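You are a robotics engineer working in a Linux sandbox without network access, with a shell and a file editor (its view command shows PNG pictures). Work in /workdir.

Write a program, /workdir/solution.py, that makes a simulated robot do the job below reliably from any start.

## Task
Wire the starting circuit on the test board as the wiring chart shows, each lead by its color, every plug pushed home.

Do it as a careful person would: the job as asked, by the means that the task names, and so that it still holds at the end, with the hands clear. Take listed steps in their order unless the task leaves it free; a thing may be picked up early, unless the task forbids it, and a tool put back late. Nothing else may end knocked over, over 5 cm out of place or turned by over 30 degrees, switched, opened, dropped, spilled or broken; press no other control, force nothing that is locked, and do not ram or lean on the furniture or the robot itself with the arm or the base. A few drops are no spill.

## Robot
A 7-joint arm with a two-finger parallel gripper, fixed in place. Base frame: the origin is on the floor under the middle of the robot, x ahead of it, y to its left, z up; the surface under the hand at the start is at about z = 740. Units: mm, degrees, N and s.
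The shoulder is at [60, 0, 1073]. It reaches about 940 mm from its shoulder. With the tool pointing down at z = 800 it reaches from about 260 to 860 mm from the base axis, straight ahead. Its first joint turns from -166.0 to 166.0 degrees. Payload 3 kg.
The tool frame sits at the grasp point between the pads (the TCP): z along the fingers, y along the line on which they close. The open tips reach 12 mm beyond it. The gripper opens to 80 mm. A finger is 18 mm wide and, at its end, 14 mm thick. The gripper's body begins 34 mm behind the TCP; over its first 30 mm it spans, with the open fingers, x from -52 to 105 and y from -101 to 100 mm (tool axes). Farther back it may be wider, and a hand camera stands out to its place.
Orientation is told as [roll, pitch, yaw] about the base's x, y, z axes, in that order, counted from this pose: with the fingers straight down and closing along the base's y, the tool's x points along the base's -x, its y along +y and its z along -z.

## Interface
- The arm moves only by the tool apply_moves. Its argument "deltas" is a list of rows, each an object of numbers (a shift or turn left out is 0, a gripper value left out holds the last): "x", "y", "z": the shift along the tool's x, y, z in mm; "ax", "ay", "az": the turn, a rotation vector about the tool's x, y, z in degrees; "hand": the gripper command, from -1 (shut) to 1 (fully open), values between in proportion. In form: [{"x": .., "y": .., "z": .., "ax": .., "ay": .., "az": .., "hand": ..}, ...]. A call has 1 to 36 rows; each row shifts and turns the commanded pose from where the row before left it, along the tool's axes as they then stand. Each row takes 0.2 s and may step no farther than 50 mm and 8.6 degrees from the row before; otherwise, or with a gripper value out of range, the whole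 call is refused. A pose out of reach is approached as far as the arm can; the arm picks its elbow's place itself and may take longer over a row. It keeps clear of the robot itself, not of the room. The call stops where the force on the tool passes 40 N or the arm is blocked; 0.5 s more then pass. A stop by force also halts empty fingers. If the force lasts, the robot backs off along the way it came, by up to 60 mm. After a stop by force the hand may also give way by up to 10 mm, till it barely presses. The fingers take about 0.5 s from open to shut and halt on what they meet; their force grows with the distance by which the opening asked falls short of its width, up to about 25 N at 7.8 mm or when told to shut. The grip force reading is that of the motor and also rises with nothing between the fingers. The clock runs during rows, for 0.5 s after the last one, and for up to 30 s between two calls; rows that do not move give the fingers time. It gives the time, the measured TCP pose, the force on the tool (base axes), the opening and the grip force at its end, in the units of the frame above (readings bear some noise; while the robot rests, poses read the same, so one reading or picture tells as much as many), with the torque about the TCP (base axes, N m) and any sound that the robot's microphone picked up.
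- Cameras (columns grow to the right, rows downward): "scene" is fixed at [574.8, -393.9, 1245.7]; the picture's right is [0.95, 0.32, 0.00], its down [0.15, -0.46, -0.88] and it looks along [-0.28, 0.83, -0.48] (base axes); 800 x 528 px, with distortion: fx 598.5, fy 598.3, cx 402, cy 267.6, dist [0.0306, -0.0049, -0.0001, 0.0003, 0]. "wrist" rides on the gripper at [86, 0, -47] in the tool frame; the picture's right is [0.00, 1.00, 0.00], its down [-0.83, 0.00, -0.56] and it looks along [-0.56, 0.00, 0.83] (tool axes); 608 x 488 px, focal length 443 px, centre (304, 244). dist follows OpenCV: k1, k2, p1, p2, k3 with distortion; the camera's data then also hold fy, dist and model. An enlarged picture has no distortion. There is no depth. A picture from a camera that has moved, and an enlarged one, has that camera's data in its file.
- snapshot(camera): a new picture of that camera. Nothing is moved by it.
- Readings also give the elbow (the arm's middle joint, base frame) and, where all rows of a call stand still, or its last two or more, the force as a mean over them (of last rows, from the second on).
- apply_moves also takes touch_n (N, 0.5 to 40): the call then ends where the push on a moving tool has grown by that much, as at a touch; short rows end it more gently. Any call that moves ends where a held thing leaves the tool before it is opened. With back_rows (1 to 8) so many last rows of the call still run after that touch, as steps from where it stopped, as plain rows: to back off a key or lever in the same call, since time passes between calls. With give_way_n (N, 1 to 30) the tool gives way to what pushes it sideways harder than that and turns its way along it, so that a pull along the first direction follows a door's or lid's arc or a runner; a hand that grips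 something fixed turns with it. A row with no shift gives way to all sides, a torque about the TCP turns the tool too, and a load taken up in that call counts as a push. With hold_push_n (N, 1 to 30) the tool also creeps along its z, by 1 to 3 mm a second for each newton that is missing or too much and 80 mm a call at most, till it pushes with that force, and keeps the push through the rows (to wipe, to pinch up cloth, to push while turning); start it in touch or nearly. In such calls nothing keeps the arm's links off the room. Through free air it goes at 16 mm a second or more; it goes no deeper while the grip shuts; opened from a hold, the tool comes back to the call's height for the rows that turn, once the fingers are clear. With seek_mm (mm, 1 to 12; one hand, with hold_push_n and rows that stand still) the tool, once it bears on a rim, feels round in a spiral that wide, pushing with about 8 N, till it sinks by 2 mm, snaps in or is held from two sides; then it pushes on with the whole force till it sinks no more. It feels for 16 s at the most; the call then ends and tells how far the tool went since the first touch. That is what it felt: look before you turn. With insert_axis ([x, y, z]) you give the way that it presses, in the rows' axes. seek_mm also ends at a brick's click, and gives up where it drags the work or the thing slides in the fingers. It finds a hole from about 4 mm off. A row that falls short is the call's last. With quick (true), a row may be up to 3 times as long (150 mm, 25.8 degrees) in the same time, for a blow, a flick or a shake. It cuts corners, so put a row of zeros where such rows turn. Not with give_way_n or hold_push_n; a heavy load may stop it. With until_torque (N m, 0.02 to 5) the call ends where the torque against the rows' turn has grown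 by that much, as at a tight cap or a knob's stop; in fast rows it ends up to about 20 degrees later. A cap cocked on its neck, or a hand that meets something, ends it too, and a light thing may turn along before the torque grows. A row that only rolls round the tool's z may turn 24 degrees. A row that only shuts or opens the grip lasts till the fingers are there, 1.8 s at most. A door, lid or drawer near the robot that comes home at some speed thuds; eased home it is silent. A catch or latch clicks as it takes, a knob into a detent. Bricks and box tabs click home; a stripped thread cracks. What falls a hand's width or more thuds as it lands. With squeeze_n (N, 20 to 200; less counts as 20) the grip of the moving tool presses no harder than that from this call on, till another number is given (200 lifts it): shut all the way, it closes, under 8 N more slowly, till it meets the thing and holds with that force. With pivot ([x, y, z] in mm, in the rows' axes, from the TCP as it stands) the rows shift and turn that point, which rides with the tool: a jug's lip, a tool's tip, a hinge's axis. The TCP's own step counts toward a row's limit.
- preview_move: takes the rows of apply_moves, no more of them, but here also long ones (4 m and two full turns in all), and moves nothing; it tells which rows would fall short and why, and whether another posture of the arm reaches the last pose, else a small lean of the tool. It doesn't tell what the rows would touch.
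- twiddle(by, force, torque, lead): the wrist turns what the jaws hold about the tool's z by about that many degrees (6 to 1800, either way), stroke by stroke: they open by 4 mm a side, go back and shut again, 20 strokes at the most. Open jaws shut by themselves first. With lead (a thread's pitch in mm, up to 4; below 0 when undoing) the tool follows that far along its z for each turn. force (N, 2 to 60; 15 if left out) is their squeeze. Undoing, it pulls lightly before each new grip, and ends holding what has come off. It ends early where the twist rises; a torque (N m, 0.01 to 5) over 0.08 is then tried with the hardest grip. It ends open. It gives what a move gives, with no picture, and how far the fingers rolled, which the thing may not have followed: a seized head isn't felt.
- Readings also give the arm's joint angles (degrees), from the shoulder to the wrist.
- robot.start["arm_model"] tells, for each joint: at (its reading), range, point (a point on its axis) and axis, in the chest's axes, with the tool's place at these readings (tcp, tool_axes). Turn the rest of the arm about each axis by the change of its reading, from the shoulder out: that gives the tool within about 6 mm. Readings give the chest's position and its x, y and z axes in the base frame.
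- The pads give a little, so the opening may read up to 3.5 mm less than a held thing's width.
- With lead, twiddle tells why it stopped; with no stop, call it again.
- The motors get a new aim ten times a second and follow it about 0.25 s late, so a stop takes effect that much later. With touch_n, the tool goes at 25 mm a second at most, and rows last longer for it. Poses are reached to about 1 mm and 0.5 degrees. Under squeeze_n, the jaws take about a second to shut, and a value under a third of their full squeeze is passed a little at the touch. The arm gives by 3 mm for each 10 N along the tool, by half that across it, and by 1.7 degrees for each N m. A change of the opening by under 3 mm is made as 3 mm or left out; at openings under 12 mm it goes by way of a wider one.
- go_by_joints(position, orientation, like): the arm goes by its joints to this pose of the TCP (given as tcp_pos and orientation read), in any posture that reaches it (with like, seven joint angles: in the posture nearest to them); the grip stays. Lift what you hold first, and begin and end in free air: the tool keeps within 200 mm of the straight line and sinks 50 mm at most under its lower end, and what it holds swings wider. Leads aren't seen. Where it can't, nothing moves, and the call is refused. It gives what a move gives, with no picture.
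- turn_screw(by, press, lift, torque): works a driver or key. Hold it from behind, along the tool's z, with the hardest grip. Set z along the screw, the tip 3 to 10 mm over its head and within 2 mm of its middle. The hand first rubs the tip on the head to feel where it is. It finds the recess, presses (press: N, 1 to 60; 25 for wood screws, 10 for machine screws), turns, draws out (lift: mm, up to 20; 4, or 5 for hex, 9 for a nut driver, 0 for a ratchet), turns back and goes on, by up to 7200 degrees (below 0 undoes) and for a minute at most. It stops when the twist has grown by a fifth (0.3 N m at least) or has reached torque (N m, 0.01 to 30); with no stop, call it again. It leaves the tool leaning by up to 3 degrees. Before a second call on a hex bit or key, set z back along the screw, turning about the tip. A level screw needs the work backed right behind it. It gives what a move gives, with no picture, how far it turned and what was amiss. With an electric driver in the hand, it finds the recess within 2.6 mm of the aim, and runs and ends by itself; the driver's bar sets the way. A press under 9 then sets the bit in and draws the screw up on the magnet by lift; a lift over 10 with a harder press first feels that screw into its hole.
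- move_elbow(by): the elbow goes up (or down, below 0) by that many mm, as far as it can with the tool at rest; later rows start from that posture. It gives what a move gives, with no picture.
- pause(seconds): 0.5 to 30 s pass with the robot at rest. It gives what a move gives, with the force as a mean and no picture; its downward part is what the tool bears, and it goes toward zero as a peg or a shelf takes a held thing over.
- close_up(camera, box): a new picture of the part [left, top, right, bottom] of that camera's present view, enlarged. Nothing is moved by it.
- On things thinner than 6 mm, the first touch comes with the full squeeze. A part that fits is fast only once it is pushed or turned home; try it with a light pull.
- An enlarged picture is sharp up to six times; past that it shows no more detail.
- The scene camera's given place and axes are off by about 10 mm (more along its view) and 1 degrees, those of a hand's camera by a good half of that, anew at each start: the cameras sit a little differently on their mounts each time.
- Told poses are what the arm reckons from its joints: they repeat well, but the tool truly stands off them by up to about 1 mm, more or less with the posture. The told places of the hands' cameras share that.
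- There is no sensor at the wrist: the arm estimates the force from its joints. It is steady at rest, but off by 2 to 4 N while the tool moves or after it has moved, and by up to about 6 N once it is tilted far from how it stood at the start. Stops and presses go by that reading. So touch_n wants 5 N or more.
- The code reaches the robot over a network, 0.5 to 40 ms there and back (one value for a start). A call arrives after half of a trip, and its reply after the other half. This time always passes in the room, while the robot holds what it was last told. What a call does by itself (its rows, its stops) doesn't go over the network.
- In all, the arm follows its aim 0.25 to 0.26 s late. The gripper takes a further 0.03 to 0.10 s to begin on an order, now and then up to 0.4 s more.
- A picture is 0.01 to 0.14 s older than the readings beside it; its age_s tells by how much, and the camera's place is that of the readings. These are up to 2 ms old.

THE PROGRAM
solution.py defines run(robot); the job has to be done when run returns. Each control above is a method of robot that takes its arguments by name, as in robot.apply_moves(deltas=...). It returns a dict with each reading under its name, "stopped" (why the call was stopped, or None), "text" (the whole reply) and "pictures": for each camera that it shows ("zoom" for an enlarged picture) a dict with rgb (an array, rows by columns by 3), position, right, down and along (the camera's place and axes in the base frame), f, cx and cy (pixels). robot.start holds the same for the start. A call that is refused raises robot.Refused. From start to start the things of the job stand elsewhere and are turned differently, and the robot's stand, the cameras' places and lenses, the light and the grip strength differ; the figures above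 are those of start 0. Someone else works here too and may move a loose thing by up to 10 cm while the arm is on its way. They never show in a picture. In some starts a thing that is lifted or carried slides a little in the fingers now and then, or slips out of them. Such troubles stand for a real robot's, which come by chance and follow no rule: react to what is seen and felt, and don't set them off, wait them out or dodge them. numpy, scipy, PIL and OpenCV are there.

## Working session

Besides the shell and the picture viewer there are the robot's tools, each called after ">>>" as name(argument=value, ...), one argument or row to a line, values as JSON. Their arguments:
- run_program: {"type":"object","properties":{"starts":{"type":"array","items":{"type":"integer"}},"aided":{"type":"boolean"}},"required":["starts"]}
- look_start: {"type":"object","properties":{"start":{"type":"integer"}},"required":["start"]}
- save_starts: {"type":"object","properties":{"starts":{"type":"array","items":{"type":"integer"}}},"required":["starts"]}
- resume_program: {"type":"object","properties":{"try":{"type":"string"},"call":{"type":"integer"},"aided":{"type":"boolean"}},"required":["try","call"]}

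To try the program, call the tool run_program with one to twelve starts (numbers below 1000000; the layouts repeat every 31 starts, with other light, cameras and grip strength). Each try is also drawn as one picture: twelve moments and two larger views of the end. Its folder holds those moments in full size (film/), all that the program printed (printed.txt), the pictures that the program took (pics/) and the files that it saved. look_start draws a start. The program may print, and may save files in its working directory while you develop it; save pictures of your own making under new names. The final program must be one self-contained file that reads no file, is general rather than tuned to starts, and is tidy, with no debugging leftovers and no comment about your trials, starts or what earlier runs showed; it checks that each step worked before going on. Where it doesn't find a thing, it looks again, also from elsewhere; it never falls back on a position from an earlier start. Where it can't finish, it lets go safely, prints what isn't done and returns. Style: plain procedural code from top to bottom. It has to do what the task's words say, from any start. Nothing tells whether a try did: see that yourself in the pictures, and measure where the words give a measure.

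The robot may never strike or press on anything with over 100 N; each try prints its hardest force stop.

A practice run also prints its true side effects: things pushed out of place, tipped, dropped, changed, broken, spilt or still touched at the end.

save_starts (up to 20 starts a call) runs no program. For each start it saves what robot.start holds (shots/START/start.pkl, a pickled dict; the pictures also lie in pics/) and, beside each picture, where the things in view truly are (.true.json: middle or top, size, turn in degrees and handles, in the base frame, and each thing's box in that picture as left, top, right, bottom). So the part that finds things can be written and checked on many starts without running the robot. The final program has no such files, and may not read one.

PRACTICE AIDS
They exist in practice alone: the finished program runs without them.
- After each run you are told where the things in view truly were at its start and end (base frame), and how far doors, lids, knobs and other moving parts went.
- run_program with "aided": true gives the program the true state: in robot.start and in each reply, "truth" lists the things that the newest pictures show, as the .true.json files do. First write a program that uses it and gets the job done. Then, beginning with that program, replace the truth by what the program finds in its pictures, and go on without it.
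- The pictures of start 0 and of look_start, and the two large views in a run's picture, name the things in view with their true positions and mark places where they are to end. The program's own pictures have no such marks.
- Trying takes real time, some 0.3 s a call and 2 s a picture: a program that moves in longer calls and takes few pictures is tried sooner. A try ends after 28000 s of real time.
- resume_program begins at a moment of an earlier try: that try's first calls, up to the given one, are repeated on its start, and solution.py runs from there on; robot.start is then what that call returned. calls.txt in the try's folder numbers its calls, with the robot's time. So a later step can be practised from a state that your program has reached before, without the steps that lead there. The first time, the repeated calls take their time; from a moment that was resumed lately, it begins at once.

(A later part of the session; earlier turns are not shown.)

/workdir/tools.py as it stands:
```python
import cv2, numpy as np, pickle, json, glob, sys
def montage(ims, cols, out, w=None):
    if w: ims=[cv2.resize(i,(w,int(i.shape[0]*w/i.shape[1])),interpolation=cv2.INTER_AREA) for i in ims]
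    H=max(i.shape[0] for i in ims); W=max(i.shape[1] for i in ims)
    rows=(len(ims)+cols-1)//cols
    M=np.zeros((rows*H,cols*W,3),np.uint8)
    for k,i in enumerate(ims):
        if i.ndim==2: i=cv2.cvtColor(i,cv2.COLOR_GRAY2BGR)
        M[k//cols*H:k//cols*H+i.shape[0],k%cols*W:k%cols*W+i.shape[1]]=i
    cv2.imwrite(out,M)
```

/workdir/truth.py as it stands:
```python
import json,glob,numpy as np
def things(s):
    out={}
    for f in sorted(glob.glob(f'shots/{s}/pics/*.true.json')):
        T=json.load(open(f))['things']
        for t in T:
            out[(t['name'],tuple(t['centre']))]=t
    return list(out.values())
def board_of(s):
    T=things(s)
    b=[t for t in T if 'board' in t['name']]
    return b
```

```bash
cd /workdir && cat src/50_plugs.py src/90_run.py; cat mkres.py
```

```text
# ---------------------------------------------------------------- seeing the plugs

# The map of the bench is a grid in the board frame; the stations are the places that the camera looks at.
MAP_CELL = 3.0
MAP = level_grid(np.zeros(3), 720, MAP_CELL)[100:-100]
STATIONS = [(-330, -60, 0), (330, -60, 0), (0, -120, 0), (-330, 140, 0), (330, 140, 0), (0, 100, 0),
            (-540, -60, 0), (540, -60, 0)]


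def colour_maps(view):
    """For each lead colour and for bare wood, how much each pixel looks like it."""
    logs = log_colours(view)
    tones = np.stack([logs.mean(2), logs[..., 0] - logs[..., 1], logs[..., 1] - logs[..., 2]], -1)
    warmth = tones[..., 1] + tones[..., 2]
    wood = np.median(tones[np.abs(warmth - np.percentile(warmth, 80)) < 0.12], axis=0)
    light, rg, gb = (tones - wood).transpose(2, 0, 1)
    maps = {"red": ramp(rg - gb, 0.25, 0.6), "green": ramp(-rg, 0.28, 0.5),
            "yellow": ramp(gb - rg + 0.4 * np.minimum(light, 0.1), 0.17, 0.42) * ramp(rg, -0.45, -0.25)}
    neutral = ramp(-gb - rg, 0.2, 0.42) * (1 - maps["green"]) * (1 - maps["red"])
    thin = cv2.morphologyEx(logs.max(2), cv2.MORPH_BLACKHAT, np.ones((11, 11)))
    dark = ramp(thin, 0.6, 1.0) * ramp(light, -0.5, -0.8) * (1 - maps["green"]) * (1 - maps["red"])
    maps["black"] = np.maximum(neutral * ramp(light, 0.05, -0.15), dark)
    maps["white"] = neutral * ramp(light, 0.05, 0.25)
    maps["wood"] = 1 - np.maximum.reduce([neutral, dark, maps["red"], maps["green"], maps["yellow"]])
    return {name: image.astype(np.float32) for name, image in maps.items()}


def plug_pattern():
    """Points (along, across) on and round a plug's outline, and weights that add up to 1 on a plug."""
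    along, across = (g.ravel() for g in np.meshgrid(np.arange(-30, 19.1, 1.5), np.arange(-10.5, 10.6, 1.5)))
    half = np.interp(along, [-23, -13.1, -13], [2.2, 4, 6])
    depth = np.minimum(half - np.abs(across), BODY / 2 - along)
    weights = np.clip(depth / 2.5, -1, 1) * (depth > -4.6) * ((along < BODY / 2) | (np.abs(across) > 2.5))
    weights = np.where(weights > 0, weights / weights[weights > 0].sum(), weights / -weights[weights < 0].sum())
    return along[weights != 0], across[weights != 0], weights[weights != 0]


PATTERN = plug_pattern()


def axis_of(plug):
    """A plug is (x, y, z, heading, slope): the middle of its body and the way its pin points."""
    heading, slope = np.radians(plug[..., 3]), np.radians(plug[..., 4])
    return np.stack([np.cos(heading) * np.cos(slope), np.sin(heading) * np.cos(slope), np.sin(slope)], -1)


def plug_scores(view, image, plugs):
    """How well each of the plugs matches a colour map."""
    along, across, weights = PATTERN
    axes = axis_of(plugs)
    sides = np.cross(axes, plugs[:, :3] - view["eye"])
    sides /= np.linalg.norm(sides, axis=1, keepdims=True)
    points = plugs[:, None, :3] + along[:, None] * axes[:, None] + across[:, None] * sides[:, None]
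    return sample(image, project(view, points)) @ weights


def bench_maps(job, view):
    """The colour maps, and under "open" the pixels hidden neither by the board, the chart nor the fingers."""
    shown = np.ones(view["rgb"].shape[:2], np.float32)
    corners = np.array([(x, y, z) for x in (-1, 1) for y in (-1, 1) for z in (-1, 1)])
    solids = [board_solid(job["board"], box) for box in [PLATE] + DARK_BLOCKS + GREY_BLOCKS + FITTINGS]
    clouds = [middle + (corners * (half + 1)) @ axes.T for middle, axes, half in solids + [chart_solid(job["chart"])]]
    position, axes = view["tool"]
    clouds += np.split(finger_points(view["opening"]) @ axes.T + position, 2)
    for cloud in clouds:
        cloud = cloud[(cloud - view["eye"]) @ view["axes"][:, 2] > 20]
        if len(cloud) > 2:
            cv2.fillConvexPoly(shown, cv2.convexHull(np.rint(project(view, cloud)).astype(np.int32)), 0.0)
    return dict(colour_maps(view), open=shown)


def round_plug(plug, along, across):
    """Level grid of points at the plug's height, by their distances along and across it."""
    along, across = np.meshgrid(along, across)
    return plug[:3] + along[..., None] * toward(plug[3]) + across[..., None] * toward(plug[3] + 90)


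def find_plugs(job, view, maps, colour, middle, half):
    """The plugs of a colour, two at most, that lie on the bench within half of middle."""
    grid = level_grid(np.append(middle[:2], job["board"][2] + 6), half, 1.5)
    pixels = project(view, grid)
    solid = cv2.GaussianBlur(sample(maps[colour], pixels), (0, 0), 2.6) * sample(maps["open"], pixels)
    solid *= cv2.blur(sample(maps["wood"], pixels), (25, 25)) > 0.2
    peaks = (solid > 0.62) & (solid == cv2.dilate(solid, np.ones((9, 9))))
    turns = np.array([[*(slide * toward(heading)), heading, 0]
                      for heading in range(0, 360, 12) for slide in (-6, -3, 0, 3, 6)])
    matches, kept = [], []
    for point in grid[peaks][np.argsort(-solid[peaks])[:60]]:
        starts = np.append(point, [0, 0]) + turns
        score, plug = climb_best(lambda plugs: plug_scores(view, maps[colour], plugs), starts, 1, [1.5, 1.5, 0, 5, 0])
        beside_pin = project(view, round_plug(plug, np.arange(17, 27), [-3.5, 3.5]))
        matches.append((score - 0.6 * sample(maps[colour], beside_pin).mean(), plug))
    for score, plug in sorted(matches, key=lambda match: -match[0]):
        body, flanks = (project(view, round_plug(plug, np.arange(-20, 21, 2), across)) for across in ([0], [-12, 12]))
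        if (score > 0.7 and sample(maps["open"], body).mean() > 0.75 and sample(maps["wood"], flanks).mean() > 0.3
                and all(np.linalg.norm(plug[:3] - other[:3]) > 11 for other in kept)):
            kept.append(plug)
            dbg("   plug", colour, score, to_board(job["board"], plug[:3]), wrap(plug[3] - job["board"][3]))  # DBG
    return kept[:2]


def in_the_way(view, maps, colour, plug):
    """The area of cables across the plug and where the finger tips go down beside it; those near by count a little."""
    pixels = project(view, round_plug(plug, np.arange(-22, 30), np.arange(-27, 28)))
    along, across = np.meshgrid(np.arange(-22, 30), np.abs(np.arange(-27, 28)))
    others = [maps[name] for name in COLOURS if name != colour and {name, colour} != {"black", "white"}]
    own, others = (sample(image * maps["open"], pixels) > 0.6 for image in (maps[colour], np.maximum.reduce(others)))
    cables = own & (across > 10) | others & (across > 6)
    crossing = others & (across < 4) & (np.abs(along) < BODY / 2)
    return (cables & (along > -13) & (along < 7)).sum() + crossing.sum() + 0.04 * cables.sum()


def map_bench(job, view, maps):
    """Enters what a view shows into the map of the bench and into the lists of loose plugs."""
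    pixels = project(view, from_board(job["board"], MAP))
    shown = sample(maps["open"], pixels) > 0.99
    for name in job["map"]:
        job["map"][name] = np.where(shown, sample(maps[name], pixels) > 0.5, job["map"][name])
    job["top"] |= job["map"]["wood"]
    middle = view["eye"] + view["axes"][:, 2] * (job["board"][2] - view["eye"][2]) / view["axes"][2, 2]
    found = {colour: find_plugs(job, view, maps, colour, middle, 360) for colour in COLOURS}
    for colour, plugs in found.items():
        unseen = [old for old in job["loose"][colour] if all(np.linalg.norm(old[:3] - new[:3]) > 11 for new in plugs)
                  and sample(maps["open"], project(view, round_plug(old, [-25, 0, 25], [-12, 12]))).min() < 0.5]
        job["loose"][colour] = (plugs + unseen)[:2]
    return found


def survey(job, colour, count):
    """Looks over the bench until it has seen count plugs of the colour; gives each with what is in its way."""
    hint = np.mean([plug[:3] for plug in job["loose"][colour]] or [job["board"][:3]], axis=0)
    stations = from_board(job["board"], STATIONS)
    seen = []
    for index in np.argsort(np.linalg.norm(stations - hint, axis=1) + 300 * (np.arange(len(stations)) >= 2)):
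        view = look_down(job, stations[index], 450)
        if view is None:
            continue
        maps = bench_maps(job, view)
        seen += [(plug, in_the_way(view, maps, colour, plug)) for plug in map_bench(job, view, maps)[colour]
                 if all(np.linalg.norm(plug[:3] - other[:3]) > 11 for other, _ in seen)]
        if len(seen) >= count:
            break
    return seen


def plug_outline():
    """Rows (along, across, outward along, outward across, on the body's side, on its end) round a plug."""
    rows = [(t, 2, 0, 1, 0, 0) for t in np.arange(16, 25, 0.7)]
    rows += [(BODY / 2 + PIN - 2 + 2 * np.cos(a), 2 * np.sin(a), np.cos(a), np.sin(a), 0, 0) for a in (0.2, 0.6, 1.0)]
    rows += [(t, np.interp(t, [-23, -13], [2.75, 4.25]), 0, 1, 0, 0) for t in np.arange(-22.4, -15, 0.6)]
    rows += [(t, 0, 0, 1, 1, 0) for t in np.arange(-9, 10, 1.5)]
    rows += [(BODY / 2, y, 1, 0, 0, 1) for y in (2.8, 3.3, 3.8, 4.3)]
    return np.vstack([rows, np.array(rows) * [1, -1, 1, -1, -1, 1]]).T


def fit_plug(views, plug):
    """A plug's pose, with its height and slope, from its outline in two close views: (score, plug)."""
    along, across, out_along, out_across, on_side, on_end = plug_outline()
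    images = [cv2.GaussianBlur(-np.diff(log_colours(view), axis=2), (0, 0), 0.7) for view in views]

    def scores(plugs):
        axes, total = axis_of(plugs), 0.0
        for view, image in zip(views, images):
            rays = plugs[:, :3] - view["eye"]
            sides = np.cross(axes, rays)
            slant = np.abs((axes * rays).sum(1)) / np.linalg.norm(sides, axis=1)
            sides /= np.linalg.norm(sides, axis=1, keepdims=True)
            half = 1.5 + 4.5 * (np.abs(sides[:, 2]) + np.sqrt(1 - sides[:, 2] ** 2))
            points = (plugs[:, None, :3] + (along + 4.5 * np.outer(slant, on_end))[..., None] * axes[:, None]
                      + (across + np.outer(half, on_side))[..., None] * sides[:, None])
            normals = out_along[:, None] * axes[:, None] + out_across[:, None] * sides[:, None]
            step = edge_steps(view, image, points, normals, 0.6)
            steps = np.where(along > 14, np.maximum(step @ [0.3, 1.0], 0), np.linalg.norm(step, axis=2))
            total = total + np.sqrt(steps).mean(1)
        return total / len(views)

    sight = (views[-1]["eye"] - plug[:3]) / (views[-1]["eye"][2] - plug[2])
    starts = np.array([[*(plug[:3] + lift * sight + slide * toward(plug[3])), plug[3] + turn, slope]
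                       for lift in range(-2, 15, 2) for slide in (-2, -1, 0, 1, 2)
                       for turn in (-2, 0, 2) for slope in range(-30, 21, 5)])
    return climb_best(scores, starts, 3, [0.4, 0.4, 1, 1, 2.5])


def fit_cable(job, views, colour, stretch):
    """A level stretch of cable, given like a plug, from two close views: (score, stretch)."""
    images = [cv2.GaussianBlur(bench_maps(job, view)[colour], (0, 0), 1.5) for view in views]

    def scores(stretches):
        axes = axis_of(stretches)[:, None]
        line = stretches[:, None, :3] + np.arange(-12, 13, 2.0)[:, None] * axes
        return np.min([sum(weight * sample(image, project(view, line + across * np.cross(axes, UP))).mean(1)
                           for across, weight in ((-1, 0.5), (1, 0.5), (-5, -0.5), (5, -0.5)))
                       for view, image in zip(views, images)], axis=0)

    starts = np.array([[*(stretch[:3] + across * toward(stretch[3] + 90) + lift * UP), stretch[3] + turn, 0]
                       for across in range(-12, 13) for lift in range(-4, 21, 3) for turn in range(-24, 25, 6)])
    return climb_best(scores, starts, 1, [0.5, 0.5, 1.5, 3, 0])

# ---------------------------------------------------------------- the job

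def new_job(robot):
    """What is known of the robot and the room; the board, the chart and the circuit are added once found."""
    start = robot.start
    job = {
        "robot": robot, "reading": start,
        "heard": "", "popped": False,  # sounds since the last push began; whether a plug was heard to come out
        "mount": np.zeros(6),  # correction to the wrist camera's place
        "map": {name: np.zeros(MAP.shape[:2], bool) for name in ("wood", *COLOURS)},
        "top": np.zeros(MAP.shape[:2], bool),  # cells of the map where the bench top has been seen
        "loose": {colour: [] for colour in COLOURS},  # plugs on the bench
        "seated": {},  # filled sockets, each with the hand's heading there
        "balked": [], "failed": [],  # headings and lanes that did not work, each with its socket
        "missed": [], "tried": [], "lane": None,  # for the lead at hand: missed grips, spots used, and its lane
    }
    job["shoulder"] = np.add(start["chest position"], start["arm_model"]["point"][0])
    job["limits"] = np.array(start["arm_model"]["range"])
    position, axes = tool_pose(job)
    wrist = start["pictures"]["wrist"]
    job["eye"], job["gaze"] = axes.T @ (wrist["position"] - position), axes.T @ wrist["along"]
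    return job


def wire_all(job):
    """Wires lead after lead and checks the board; gives the sockets whose plugs may not be home."""
    for station in from_board(job["board"], STATIONS[:3]):
        view = look_down(job, station, 450)
        if view is not None:
            map_bench(job, view, bench_maps(job, view))
    failures, doubtful = dict.fromkeys(COLOURS, 0), None
    for _ in range(20):
        todo = [colour for colour in job["circuit"] if empty_sockets(job, colour) and failures[colour] < 3]
        if todo and not job["popped"]:
            colour, doubtful = min(todo, key=failures.get), None
            wire(job, colour)
            failures[colour] += bool(empty_sockets(job, colour)) and not job["popped"]
        elif doubtful is None or job["popped"]:
            doubtful = check_board(job)
        else:
            break
    return list(job["seated"]) if doubtful is None else doubtful


def run(robot):
    job = new_job(robot)
    if not (locate_board(job) and locate_chart(job)):
        print("Nothing is wired: the board or the chart was not found.")
        return
    doubtful = wire_all(job)
    state = tool_state(job)
    rise(job, headed_like(state, np.append(state[0][:2], job["board"][2] + 340), 0.0))
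    dbg_scene(job, "end")  # DBG
    empty = [name for name in SOCKETS if name not in job["seated"]]
    if empty or doubtful:
        print("Not done. Empty sockets:", ", ".join(empty) or "none")
        print("Plugs that may not be home:", ", ".join(doubtful) or "none")
    else:
        print("All five leads are wired and every plug is home.")
# mkres.py RUNDIR PIC 'code' : solution.py that restores the job as at that picture and runs code
from off import *
d,n,code=sys.argv[1],int(sys.argv[2]),sys.argv[3]
j=load(d,n)['job']
import base64,zlib
s=''.join(open(f).read() for f in sorted(glob.glob('src/*.py')))
j['limits']=np.array(j['limits'])
first=load(d,1); r=first['reading']; p,a=tool_pose(dict(reading=r)); j['eye'],j['gaze']=a.T@(first['pic']['position']-p),a.T@first['pic']['along']
def plain(x):
    if isinstance(x,np.ndarray): return ('nd',x.tolist(),str(x.dtype))
    if isinstance(x,dict): return {k:plain(v) for k,v in x.items()}
    if isinstance(x,list): return [plain(v) for v in x]
    return float(x) if isinstance(x,np.floating) else x
blob=base64.b64encode(zlib.compress(pickle.dumps(plain(j),2))).decode()
s+=f'''
def run(robot):
    import base64,zlib
    def back(x):
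        if isinstance(x,tuple) and x and x[0]=='nd': return np.array(x[1],x[2])
        if isinstance(x,dict): return {{k:back(v) for k,v in x.items()}}
        if isinstance(x,list): return [back(v) for v in x]
        return x
    job=dict(robot=robot,reading=robot.start,heard="",popped=False,failed=[],balked=[],missed=[],tried=[],lane=None)
    job.update(back(pickle.loads(zlib.decompress(base64.b64decode("{blob}")))))
    robot.start.setdefault("pictures",{{}}).update(robot.snapshot(camera="scene")["pictures"])
'''+''.join('    '+l+'\n' for l in code.split('\n'))
open('solution.py','w').write(s)
```

```bash
cd /workdir && cat src/60_plan.py
```

```text
# ---------------------------------------------------------------- planning

def loose_solids(job, plug):
    """The loose plugs other than the given one, as solids."""
    return [(other[:3] + toward(other[3]) * 2, spin(other[3]), np.array([25.0, 7.0, 6.0]))
            for plugs in job["loose"].values() for other in plugs if np.linalg.norm(other[:3] - plug[:3]) > 8]


def grasp_of(job, plug, grip=PLUGGING):
    """The pose for taking a plug.  For plugging in, the hand leans over the cable as far as the bench lets it
    and no farther than the plug's slope asks; otherwise the finger tips stay above any cable."""
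    turn, tilt = grip
    if grip == PLUGGING:
        tilt += min(plug[4], 0.0)
        position = plug[:3] + attitude(plug[3], tilt) @ attitude(0, LEAN).T @ [-GRIP_BACK, 0, GRIP_RISE]
        return np.append(position[:2], max(position[2], job["board"][2] + 6 + GRIP_RISE)), plug[3], tilt
    tips = toward(abs(tilt)) @ [12, 9, 0]
    return np.append(plug[:2], tips + max(plug[2] - 2, job["board"][2] + 5)), plug[3] + turn, tilt


def squared(grip):
    """The grip as it is once the closing fingers have turned the plug."""
    return 180 * round(grip[0] / 180), grip[1]


def raised(goal, height):
    return goal[0] + height * UP, *goal[1:]


def look_pose(grasp):
    """Where the camera sees the plug well, a little short of a grasp."""
    position, heading, tilt = grasp
    return position + 65 * UP - (25 + 0.3 * tilt) * toward(heading), heading, tilt


def fits(job, solids, grasp, spare=0.0):
    """Whether the open hand can look at a plug and take it."""
    if distance_to(solids, HAND[::3] @ attitude(*grasp[1:]).T + grasp[0]).min() < 3 + spare:
        return False
    for pose in (grasp, look_pose(grasp)):
        fingers, hand, margin = room_at(job, solids, *pose, 26)
        if fingers < 1.5 + spare or hand < 3 + spare or margin < 5 + spare:
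            return False
    return True


def map_at(job, image, points):
    return sample(image.astype(np.float32), (to_board(job["board"], points) - MAP[0, 0])[..., :2] / MAP_CELL)


def distances_within(cells):
    return cv2.distanceTransform(cells.astype(np.uint8), cv2.DIST_L2, 5) * MAP_CELL


def edge_distances(job):
    """For each cell of the map, how far it lies inside the part of the bench top that has been seen."""
    top = (job["top"] | inside(PLATE, MAP, 40)).astype(np.uint8)
    for step, size in ((cv2.MORPH_CLOSE, 4), (cv2.MORPH_OPEN, 13), (cv2.MORPH_CLOSE, 21)):
        top = cv2.morphologyEx(top, step, np.ones((size, size)), borderValue=0)
    return distances_within(top)


def bare_for(job, colour):
    """The cells of the map that are bare wood once the lead of that colour is lifted."""
    return job["map"]["wood"] | cv2.dilate(job["map"][colour].astype(np.uint8), np.ones((3, 3))).astype(bool)


def free_spots(job, plug):
    """Places with a heading where a plug would lie on bare wood, well inside the bench's edges."""
    own = np.linalg.norm((from_board(job["board"], MAP) - plug[:3] + 12 * toward(plug[3]))[..., :2], axis=2) < 40
    bare, edges = job["map"]["wood"] | own & ~inside(PLATE, MAP, 3), edge_distances(job)
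    points = from_board(job["board"], MAP[::5, ::5][(edges[::5, ::5] > 50) & bare[::5, ::5]]) + 6 * UP
    spots = []
    for heading in np.arange(0, 360, 15) + job["board"][3]:
        patch = round_plug(np.array([0, 0, 0, heading]), np.arange(-34, 39, 3), np.arange(-36, 37, 3)).reshape(-1, 3)
        clear = (map_at(job, bare, points[:, None] + patch) < 0.5).sum(1) <= 2
        spots += [[*point, heading, 0] for point in points[clear]]
    return np.array(spots).reshape(-1, 5)


def usable_grips(job, plug, grips, spare=0.0):
    """Those of the grips for which there is room at a plug and which have not failed there."""
    solids = fixed_solids(job) + loose_solids(job, plug)
    failed = [grip for place, grip in job["missed"] if np.linalg.norm(place - plug[:3]) < 8]
    return [grip for grip in grips if failed.count(grip) < 1 + (grip == PLUGGING) and len(failed) < 5
            and fits(job, solids, grasp_of(job, plug, grip), spare)]


def sprung_back(spots, plug, anchor):
    """Where a plug laid at each spot comes to rest: its cable takes back half of a stretch and most of a turn."""
    away, before = (spots[:, :3] - anchor) * [1, 1, 0], (plug[:3] - anchor) * [1, 1, 0]
    radius = np.linalg.norm(away, axis=1, keepdims=True)
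    turn = wrap(bearing(away.T) - bearing(before) + plug[3] - spots[:, 3])
    return np.column_stack([spots[:, :3] - away / radius * np.clip(0.5 * (radius - np.linalg.norm(before)), 0, 35),
                            spots[:, 3] + np.clip(0.8 * turn, -30, 30), spots[:, 4]])


def plan_shift(job, plug, socket):
    """For the free plug of a lead seated in socket: a grip, and a spot where it could be taken for plugging in."""
    solids, anchor = fixed_solids(job) + loose_solids(job, plug), from_board(job["board"], SOCKETS[socket])
    grips, spots = usable_grips(job, plug, MOVING, -1.0), free_spots(job, plug)
    away, sprung = spots[:, :3] - anchor, sprung_back(spots, plug, anchor)
    bend = np.abs(wrap(spots[:, 3] - bearing(away.T)))
    others = np.maximum.reduce([job["map"][colour] for colour, ends in job["circuit"].items() if socket not in ends])
    cost = np.linalg.norm(spots[:, :3] - plug[:3], axis=1) + 1.2 * np.abs(wrap(spots[:, 3] - plug[3]))
    cost += 1.5 * np.maximum(bend - 45, 0)
    cost += 150 * sum(np.linalg.norm(spots[:, :3] - old, axis=1) < 25 for old in job["tried"])
    cost += 8 * np.maximum(40 - map_at(job, distances_within(~others), sprung[:, :3]), 0)
    order = np.argsort(cost)
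    order = order[(np.linalg.norm(away, axis=1) + 0.4 * bend < TETHER + 45)[order]]
    for spare, spare_after in ((10.0, 4.0), (3.0, 0.0), (3.0, None)) if grips else ():
        for spot, rest in zip(spots[order[:1200]], sprung[order[:1200]]):
            if ((spare_after is None or fits(job, solids, grasp_of(job, rest), spare_after))
                    and fits(job, solids, grasp_of(job, spot), spare)):
                for grip in grips[:4]:
                    grasp, place = grasp_of(job, plug, grip), grasp_of(job, spot, squared(grip))
                    if abs(swing_of(*place) - swing_of(*grasp)) < 200 and fits(job, solids, place):
                        return grip, spot
    return None


def plan_laying(job, colour, grip, near):
    """For a lead that hangs from the hand: where the hand lands its lower end, and the spot for the held end."""
    bare = bare_for(job, colour)
    solids = fixed_solids(job) + loose_solids(job, np.zeros(5))
    spots = free_spots(dict(job, map={"wood": bare}), np.zeros(5))
    back = -axis_of(spots)[:, None]
    lines = spots[:, None, :3] + np.arange(0, 281, 8)[:, None] * back
    room = distances_within(bare | (edge_distances(job) == 0))
    cost = 0.3 * np.linalg.norm(spots[:, :3] - near, axis=1)
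    cost += 6 * np.maximum(110 - map_at(job, edge_distances(job), lines).min(1), 0)
    cost += 8 * np.maximum(50 - map_at(job, room, lines), 0).mean(1)
    cost += 1000 * inside(PLATE, to_board(job["board"], lines), 50).any(1)
    cost += 5 * np.maximum(120 - distance_to([chart_solid(job["chart"])], lines[:, -1]), 0)
    cost += 150 * sum(np.linalg.norm(spots[:, :3] - old, axis=1) < 40 for old in job["tried"])
    for index in np.argsort(cost)[:2000]:
        place = grasp_of(job, spots[index], grip)
        landing = swung(np.append(lines[index, -1, :2], job["board"][2] + HANG), swing_of(*place), 0)
        if (fits(job, solids, grasp_of(job, spots[index]), 12) and fits(job, solids, place, 5)
                and posture(job, *landing)[1] > 5):
            return landing, spots[index]
    return None


def cable_grasps(job, colour):
    """Straight stretches of a lead on bare wood, each with a grip; those a little behind a plug come first."""
    points = from_board(job["board"], MAP[job["map"][colour] & (edge_distances(job) > 15)]) + 6 * UP
    plugs = [plug[:3] for plug in job["loose"][colour]]
    cable, options, looked = cv2.dilate(job["map"][colour].astype(np.uint8), np.ones((3, 3))), [], []
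    for heading in np.arange(0, 180, 15) if len(points) else []:
        origin = np.array([0, 0, 0, heading])
        line, flanks = (round_plug(origin, np.arange(-12, 13, 3), across).reshape(-1, 3)
                        for across in ([0], [side * gap for side in (-1, 1) for gap in range(9, 22, 3)]))
        straight = map_at(job, cable, points[:, None] + line).mean(1)
        clear = map_at(job, job["map"]["wood"], points[:, None] + flanks).mean(1)
        good = (straight > 0.85) & (clear > 0.75)
        for point, value in zip(points[good], (straight + 5 * clear)[good]):
            ahead = min((plug - point for plug in plugs), key=np.linalg.norm, default=70 * toward(heading))
            stretch = np.append(point, [heading + 180 * (ahead @ toward(heading) < 0), 0])
            options.append((value - abs(np.linalg.norm(ahead) - 60) / 40, stretch))
    for _, stretch in sorted(options, key=lambda option: -option[0]):
        if all(np.linalg.norm(stretch[:3] - other[:3]) > 15 for other in looked):
            looked.append(stretch)
            for grip in usable_grips(job, stretch, MOVING, 1.0)[:1]:
                yield stretch, grip


def seat_pose(job, socket, heading, hold, height=0.0):
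    """The pose in which a held plug, sitting straight, has its body height above the socket's mouth."""
    root = from_board(job["board"], SOCKETS[socket]) + height * UP
    return root - attitude(heading, LEAN - 90) @ attitude(0, LEAN).T @ hold[:3], heading, LEAN - 90


def heading_values(job, socket, seated):
    """For each heading with room for the hand at a socket, how ample that room is."""
    solids = fixed_solids(dict(job, seated=[name for name in seated if name != socket]))
    values = {}
    for heading in job["board"][3] + np.arange(-70, 171, 5):
        fingers, hand, margin = room_at(job, solids, *seat_pose(job, socket, heading, NOMINAL_HOLD, 1), 23)
        if min(fingers, hand) > 1 and margin > 4:
            margin = min(margin, posture(job, *seat_pose(job, socket, heading, NOMINAL_HOLD, 70))[1])
            balked = sum(name == socket and abs(heading - old) < 12 for name, old in job["balked"])
            values[heading] = min(hand, 1.5 * (margin - 3), 15) + 0.02 * min(hand, 2 * margin) - 2 * balked
    return values


def lane_spot(job, socket, lane, distance):
    """A plug on the bench that points away from a socket, in the direction lane."""
    return np.append(from_board(job["board"], [*SOCKETS[socket][:2], 6]) + distance * toward(lane), [lane, 0])


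def landing_pose(job, hover, lane):
    """Where the hand is when the hanging plug is over the far end of its lane."""
    above = np.append(hover[0][:2], job["board"][2] + HANG)
    return headed_like(hover, above + (LANE + 45) * toward(lane) + 60 * toward(hover[1]), 0.0)


def lane_values(job, colour, socket):
    """For each direction from a socket, how well the lead's free plug would lie there."""
    bare, edges, values = bare_for(job, colour), edge_distances(job), {}
    later = dict(job, seated=[*job["seated"], socket], loose={**job["loose"], colour: []})
    solids = fixed_solids(later) + loose_solids(later, np.zeros(5))
    standing = from_board(job["board"], np.reshape([SOCKETS[name] for name in job["seated"]], (-1, 3)))
    for lane in job["board"][3] + np.arange(-180, 180, 5):
        strip = round_plug(lane_spot(job, socket, lane, LANE), np.arange(-60, 91, 3), np.arange(-45, 46, 3))
        edge = map_at(job, edges, strip[15]).min()
        if (edge < 30 or inside(PLATE, to_board(job["board"], strip), 5).any()
                or distance_to([chart_solid(job["chart"])], strip[15]).min() < 110):
            continue
        grasps = [grasp_of(job, lane_spot(job, socket, lane, LANE + off)) for off in (-30, 0, 20)]
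        _, hand, margin = np.mean([np.clip(room_at(job, solids, *grasp, 27), -5, 20) for grasp in grasps], axis=0)
        clutter = (map_at(job, bare, strip) < 0.5).sum()
        along, across, _ = ((standing - lane_spot(job, socket, lane, 0)[:3]) @ spin(lane)).T
        failed = sum(name == socket and abs(wrap(lane - old)) < 25 for name, old in job["failed"])
        values[lane] = (0.4 * hand + 0.25 * margin + 0.15 * min(edge, 70) - 5 * min(clutter, 8) / 8 - 0.06 * clutter
                        - 4 * (ramp(np.abs(across), 45, 15) * (along > 0)).sum() - 10 * failed)
    return values


def plan_lead(job, colour):
    """The socket to fill first, the hand's heading there and the lane for the free plug, or None."""
    options = []
    for first, second in (job["circuit"][colour], job["circuit"][colour][::-1]):
        later = max(heading_values(job, second, [*job["seated"], first]).values(), default=-99)
        lanes = lane_values(job, colour, first)
        for heading, room in heading_values(job, first, job["seated"]).items():
            worth = min(room, 13) + 0.2 * room + min(later, 12)
            options += [(worth + value + 0.12 * min(abs(wrap(heading - lane)), 90), first, heading, lane)
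                        for lane, value in lanes.items()]
    for _, socket, heading, lane in sorted(options, reverse=True):
        if posture(job, *landing_pose(job, seat_pose(job, socket, heading, NOMINAL_HOLD), lane))[1] > 5:
            return socket, heading, lane
    return None
```

```bash
cd /workdir && ls runs | tail -15; cat runs/053_start72/log.txt | cut -c1-200; cat off.py; ls runs/043_start72/pics | wc -l
```

```text
043_start78
043_start79
043_start80
043_start81
044_start72
044_start75
045_start75
046_start26
047_start28
048_start26
049_start28
050_start54
051_start72
052_start72
053_start72
   mv t=1071.1 n=1 [122.4, 69.0, 244.8] sw 123 tilt -15 F [0.4, 1.2, -1.7] w 80.1 [85, 11, -44, 120, 23, 63, -136]  
   mv t=1071.9 n=0 [122.4, 69.0, 244.9] sw 123 tilt -15 F [0.4, 1.1, -1.4] w 80.1 [85, 11, -44, 120, 23, 63, -136]  
   mv t=1073.2 n=4 [122.1, 69.9, 380.7] sw 123 tilt -15 F [0.6, -0.6, -2.1] w 80.1 [84, 2, -42, 109, 14, 79, -127]  
   mv t=1076.6 n=4 [40.2, -44.4, 244.9] sw 84 tilt 0 F [0.6, 1.1, -0.5] w 80.1 [56, -12, 1, 146, 0, 46, -78]  
   mv t=1077.8 n=1 [40.1, -45.5, 245.2] sw 84 tilt 0 F [0.5, 1.3, -1.1] w 19.9 [56, -13, 1, 146, 0, 46, -78]  
   mv t=1078.8 n=2 [40.1, -45.0, 190.8] sw 83 tilt 0 F [0.7, 0.7, -0.1] w 19.9 [56, -6, 2, 149, 0, 37, -77]  
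   mv t=1082.5 n=16 [40.1, -44.5, 70.5] sw 84 tilt -0 F [1.5, 0.9, 1.1] w 19.9 [54, 14, 3, 149, -1, 17, -77]  
   pic 1
   pic 2
   mv t=1085.2 n=5 [39.7, -44.6, 59.2] sw 84 tilt 0 F [-0.6, -0.2, 6.1] w 19.9 [56, 16, 1, 150, -3, 14, -75]  
   pic 3
   pic 4
   mv t=1089.0 n=11 [18.3, -44.6, 57.0] sw 81 tilt -0 F [1.5, -2.4, 2.2] w 20.1 [56, 17, 3, 148, -2, 16, -74]  
   pic 5
   pic 6
   mv t=1090.8 n=1 [20.5, -45.9, 61.3] sw 81 tilt 0 F [0.1, 0.1, -1.8] w 19.9 [57, 16, 2, 148, -3, 16, -73]  
   mv t=1091.6 n=1 [21.2, -44.5, 63.1] sw 81 tilt 0 F [-0.7, 0.5, -1.8] w 19.9 [57, 16, 2, 148, -3, 16, -73]  
   mv t=1092.3 n=1 [20.5, -45.5, 62.2] sw 81 tilt -0 F [-0.4, 0.8, -0.7] w 19.9 [56, 16, 3, 148, -2, 16, -74]  
   pic 7
   pic 8
   mv t=1094.4 n=1 [20.8, -45.0, 62.5] sw 81 tilt -0 F [-0.3, 0.8, -1.0] w 11.6 [56, 16, 3, 148, -2, 16, -74]  
   mv t=1096.1 n=6 [20.6, -44.7, 59.8] sw 81 tilt -0 F [-2.2, -2.8, 11.7] w 11.4 [56, 16, 3, 148, -2, 16, -74]  
   mv t=1097.0 n=2 [20.5, -44.6, 59.8] sw 81 tilt -0 F [-3.1, -4.4, 17.8] w 11.4 [56, 16, 3, 148, -2, 16, -73]  
   mv t=1098.2 n=3 [20.5, -44.6, 59.8] sw 81 tilt -0 F [-0.5, 0.5, -0.3] w 11.4 [56, 16, 3, 148, -2, 16, -73]  
further 2.7                
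sunk 2.7                
   pic 9
   pic 10
   mv t=1100.0 n=1 [20.5, -44.8, 59.9] sw 81 tilt -0 F [-0.7, 0.2, -0.3] w 23.5 [56, 16, 3, 148, -2, 16, -74]  
   mv t=1109.2 n=19 [21.2, -45.0, 275.7] sw 81 tilt -0 F [-0.7, 0.1, -0.9] w 23.5 [58, -15, 2, 144, 1, 51, -76]  
from tools import *
from truth import *
import time
for f in sorted(glob.glob('src/*.py')):
    if 'dbg' not in f: exec(open(f).read())
import os
def dbg(*a): os.environ.get("V") and print(*[np.round(x, 2).tolist() if isinstance(x, (np.ndarray, float, np.floating)) else x for x in a])
def load(d,n):
    import gzip; raw=open(f'{d}/v{n:03d}.pkl','rb').read(); D=pickle.loads(gzip.decompress(raw) if raw[:2]==b'\x1f\x8b' else raw); D['pic']['rgb']=cv2.imread(f'{d}/v{n:03d}.png')[...,::-1].copy()
    return D
def count(d): return len(glob.glob(d+'/v*.pkl'))
def view_of(D):
    r=D['reading']; return make_view(dict(D['pic'],tool=tool_pose(dict(reading=r)),opening=r['grip_width']),D['job']['mount'])
706
```

```bash
cd /workdir && python sc.py 72 3 520 >/dev/null 2>&1; ls runs/053_start72/*.jpg; cat sc.py; cat tools.py | head -30; ls runs/043_start72/pics | tail -130 | grep png | tr '\n' ' '; cat runs/043_start72/pics/$(ls runs/043_start72/pics | grep zoom | grep json | tail -1)
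```

```text
runs/053_start72/s001.jpg
runs/053_start72/s002.jpg
runs/053_start72/s003.jpg
runs/053_start72/s004.jpg
runs/053_start72/s005.jpg
from tools import *
d=[d for d in sorted(glob.glob(f"runs/*_start{sys.argv[1]}")) if glob.glob(d+"/s*.jpg")][-1]
fs=sorted(glob.glob(d+'/s*.jpg'))
if len(sys.argv)>4: fs=[fs[i-1] for i in eval(sys.argv[4]) if i<=len(fs)]
montage([cv2.imread(f) for f in fs],int(sys.argv[2]),'tmp/m1.png',w=int(sys.argv[3]))
import cv2, numpy as np, pickle, json, glob, sys
def montage(ims, cols, out, w=None):
    if w: ims=[cv2.resize(i,(w,int(i.shape[0]*w/i.shape[1])),interpolation=cv2.INTER_AREA) for i in ims]
    H=max(i.shape[0] for i in ims); W=max(i.shape[1] for i in ims)
    rows=(len(ims)+cols-1)//cols
    M=np.zeros((rows*H,cols*W,3),np.uint8)
    for k,i in enumerate(ims):
        if i.ndim==2: i=cv2.cvtColor(i,cv2.COLOR_GRAY2BGR)
        M[k//cols*H:k//cols*H+i.shape[0],k%cols*W:k%cols*W+i.shape[1]]=i
    cv2.imwrite(out,M)
885_zoom.png 886_zoom.png 887_zoom.png 888_zoom.png 889_zoom.png 890_zoom.png 891_zoom.png 892_zoom.png 893_zoom.png 894_zoom.png 900_wrist.png 901_zoom.png 902_zoom.png 903_zoom.png 904_zoom.png 905_zoom.png 906_zoom.png 907_zoom.png 908_zoom.png 909_zoom.png 910_zoom.png 915_wrist.png 916_zoom.png 917_zoom.png 918_zoom.png 919_zoom.png 920_zoom.png 921_zoom.png 922_zoom.png 923_zoom.png 924_zoom.png 925_zoom.png 931_wrist.png 932_zoom.png 933_zoom.png 934_zoom.png 935_zoom.png 936_zoom.png 937_zoom.png 938_zoom.png 939_zoom.png 940_zoom.png 941_zoom.png 951_wrist.png 952_zoom.png 953_zoom.png 954_zoom.png 955_zoom.png 956_zoom.png 957_zoom.png 958_zoom.png 959_zoom.png 960_zoom.png 961_zoom.png 981_wrist.png 982_zoom.png 983_zoom.png 984_zoom.png 985_zoom.png 986_zoom.png 987_zoom.png 988_zoom.png 989_zoom.png 990_zoom.png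 991_zoom.png {"position": [63.1, 446.5, 992.6], "right": [0.0898, 0.996, -0.0027], "down": [0.6524, -0.0569, 0.7557], "along": [0.7525, -0.0696, -0.6549], "f": 2246.4, "cx": -374.9, "cy": 173.1, "age_s": 0.036}
```

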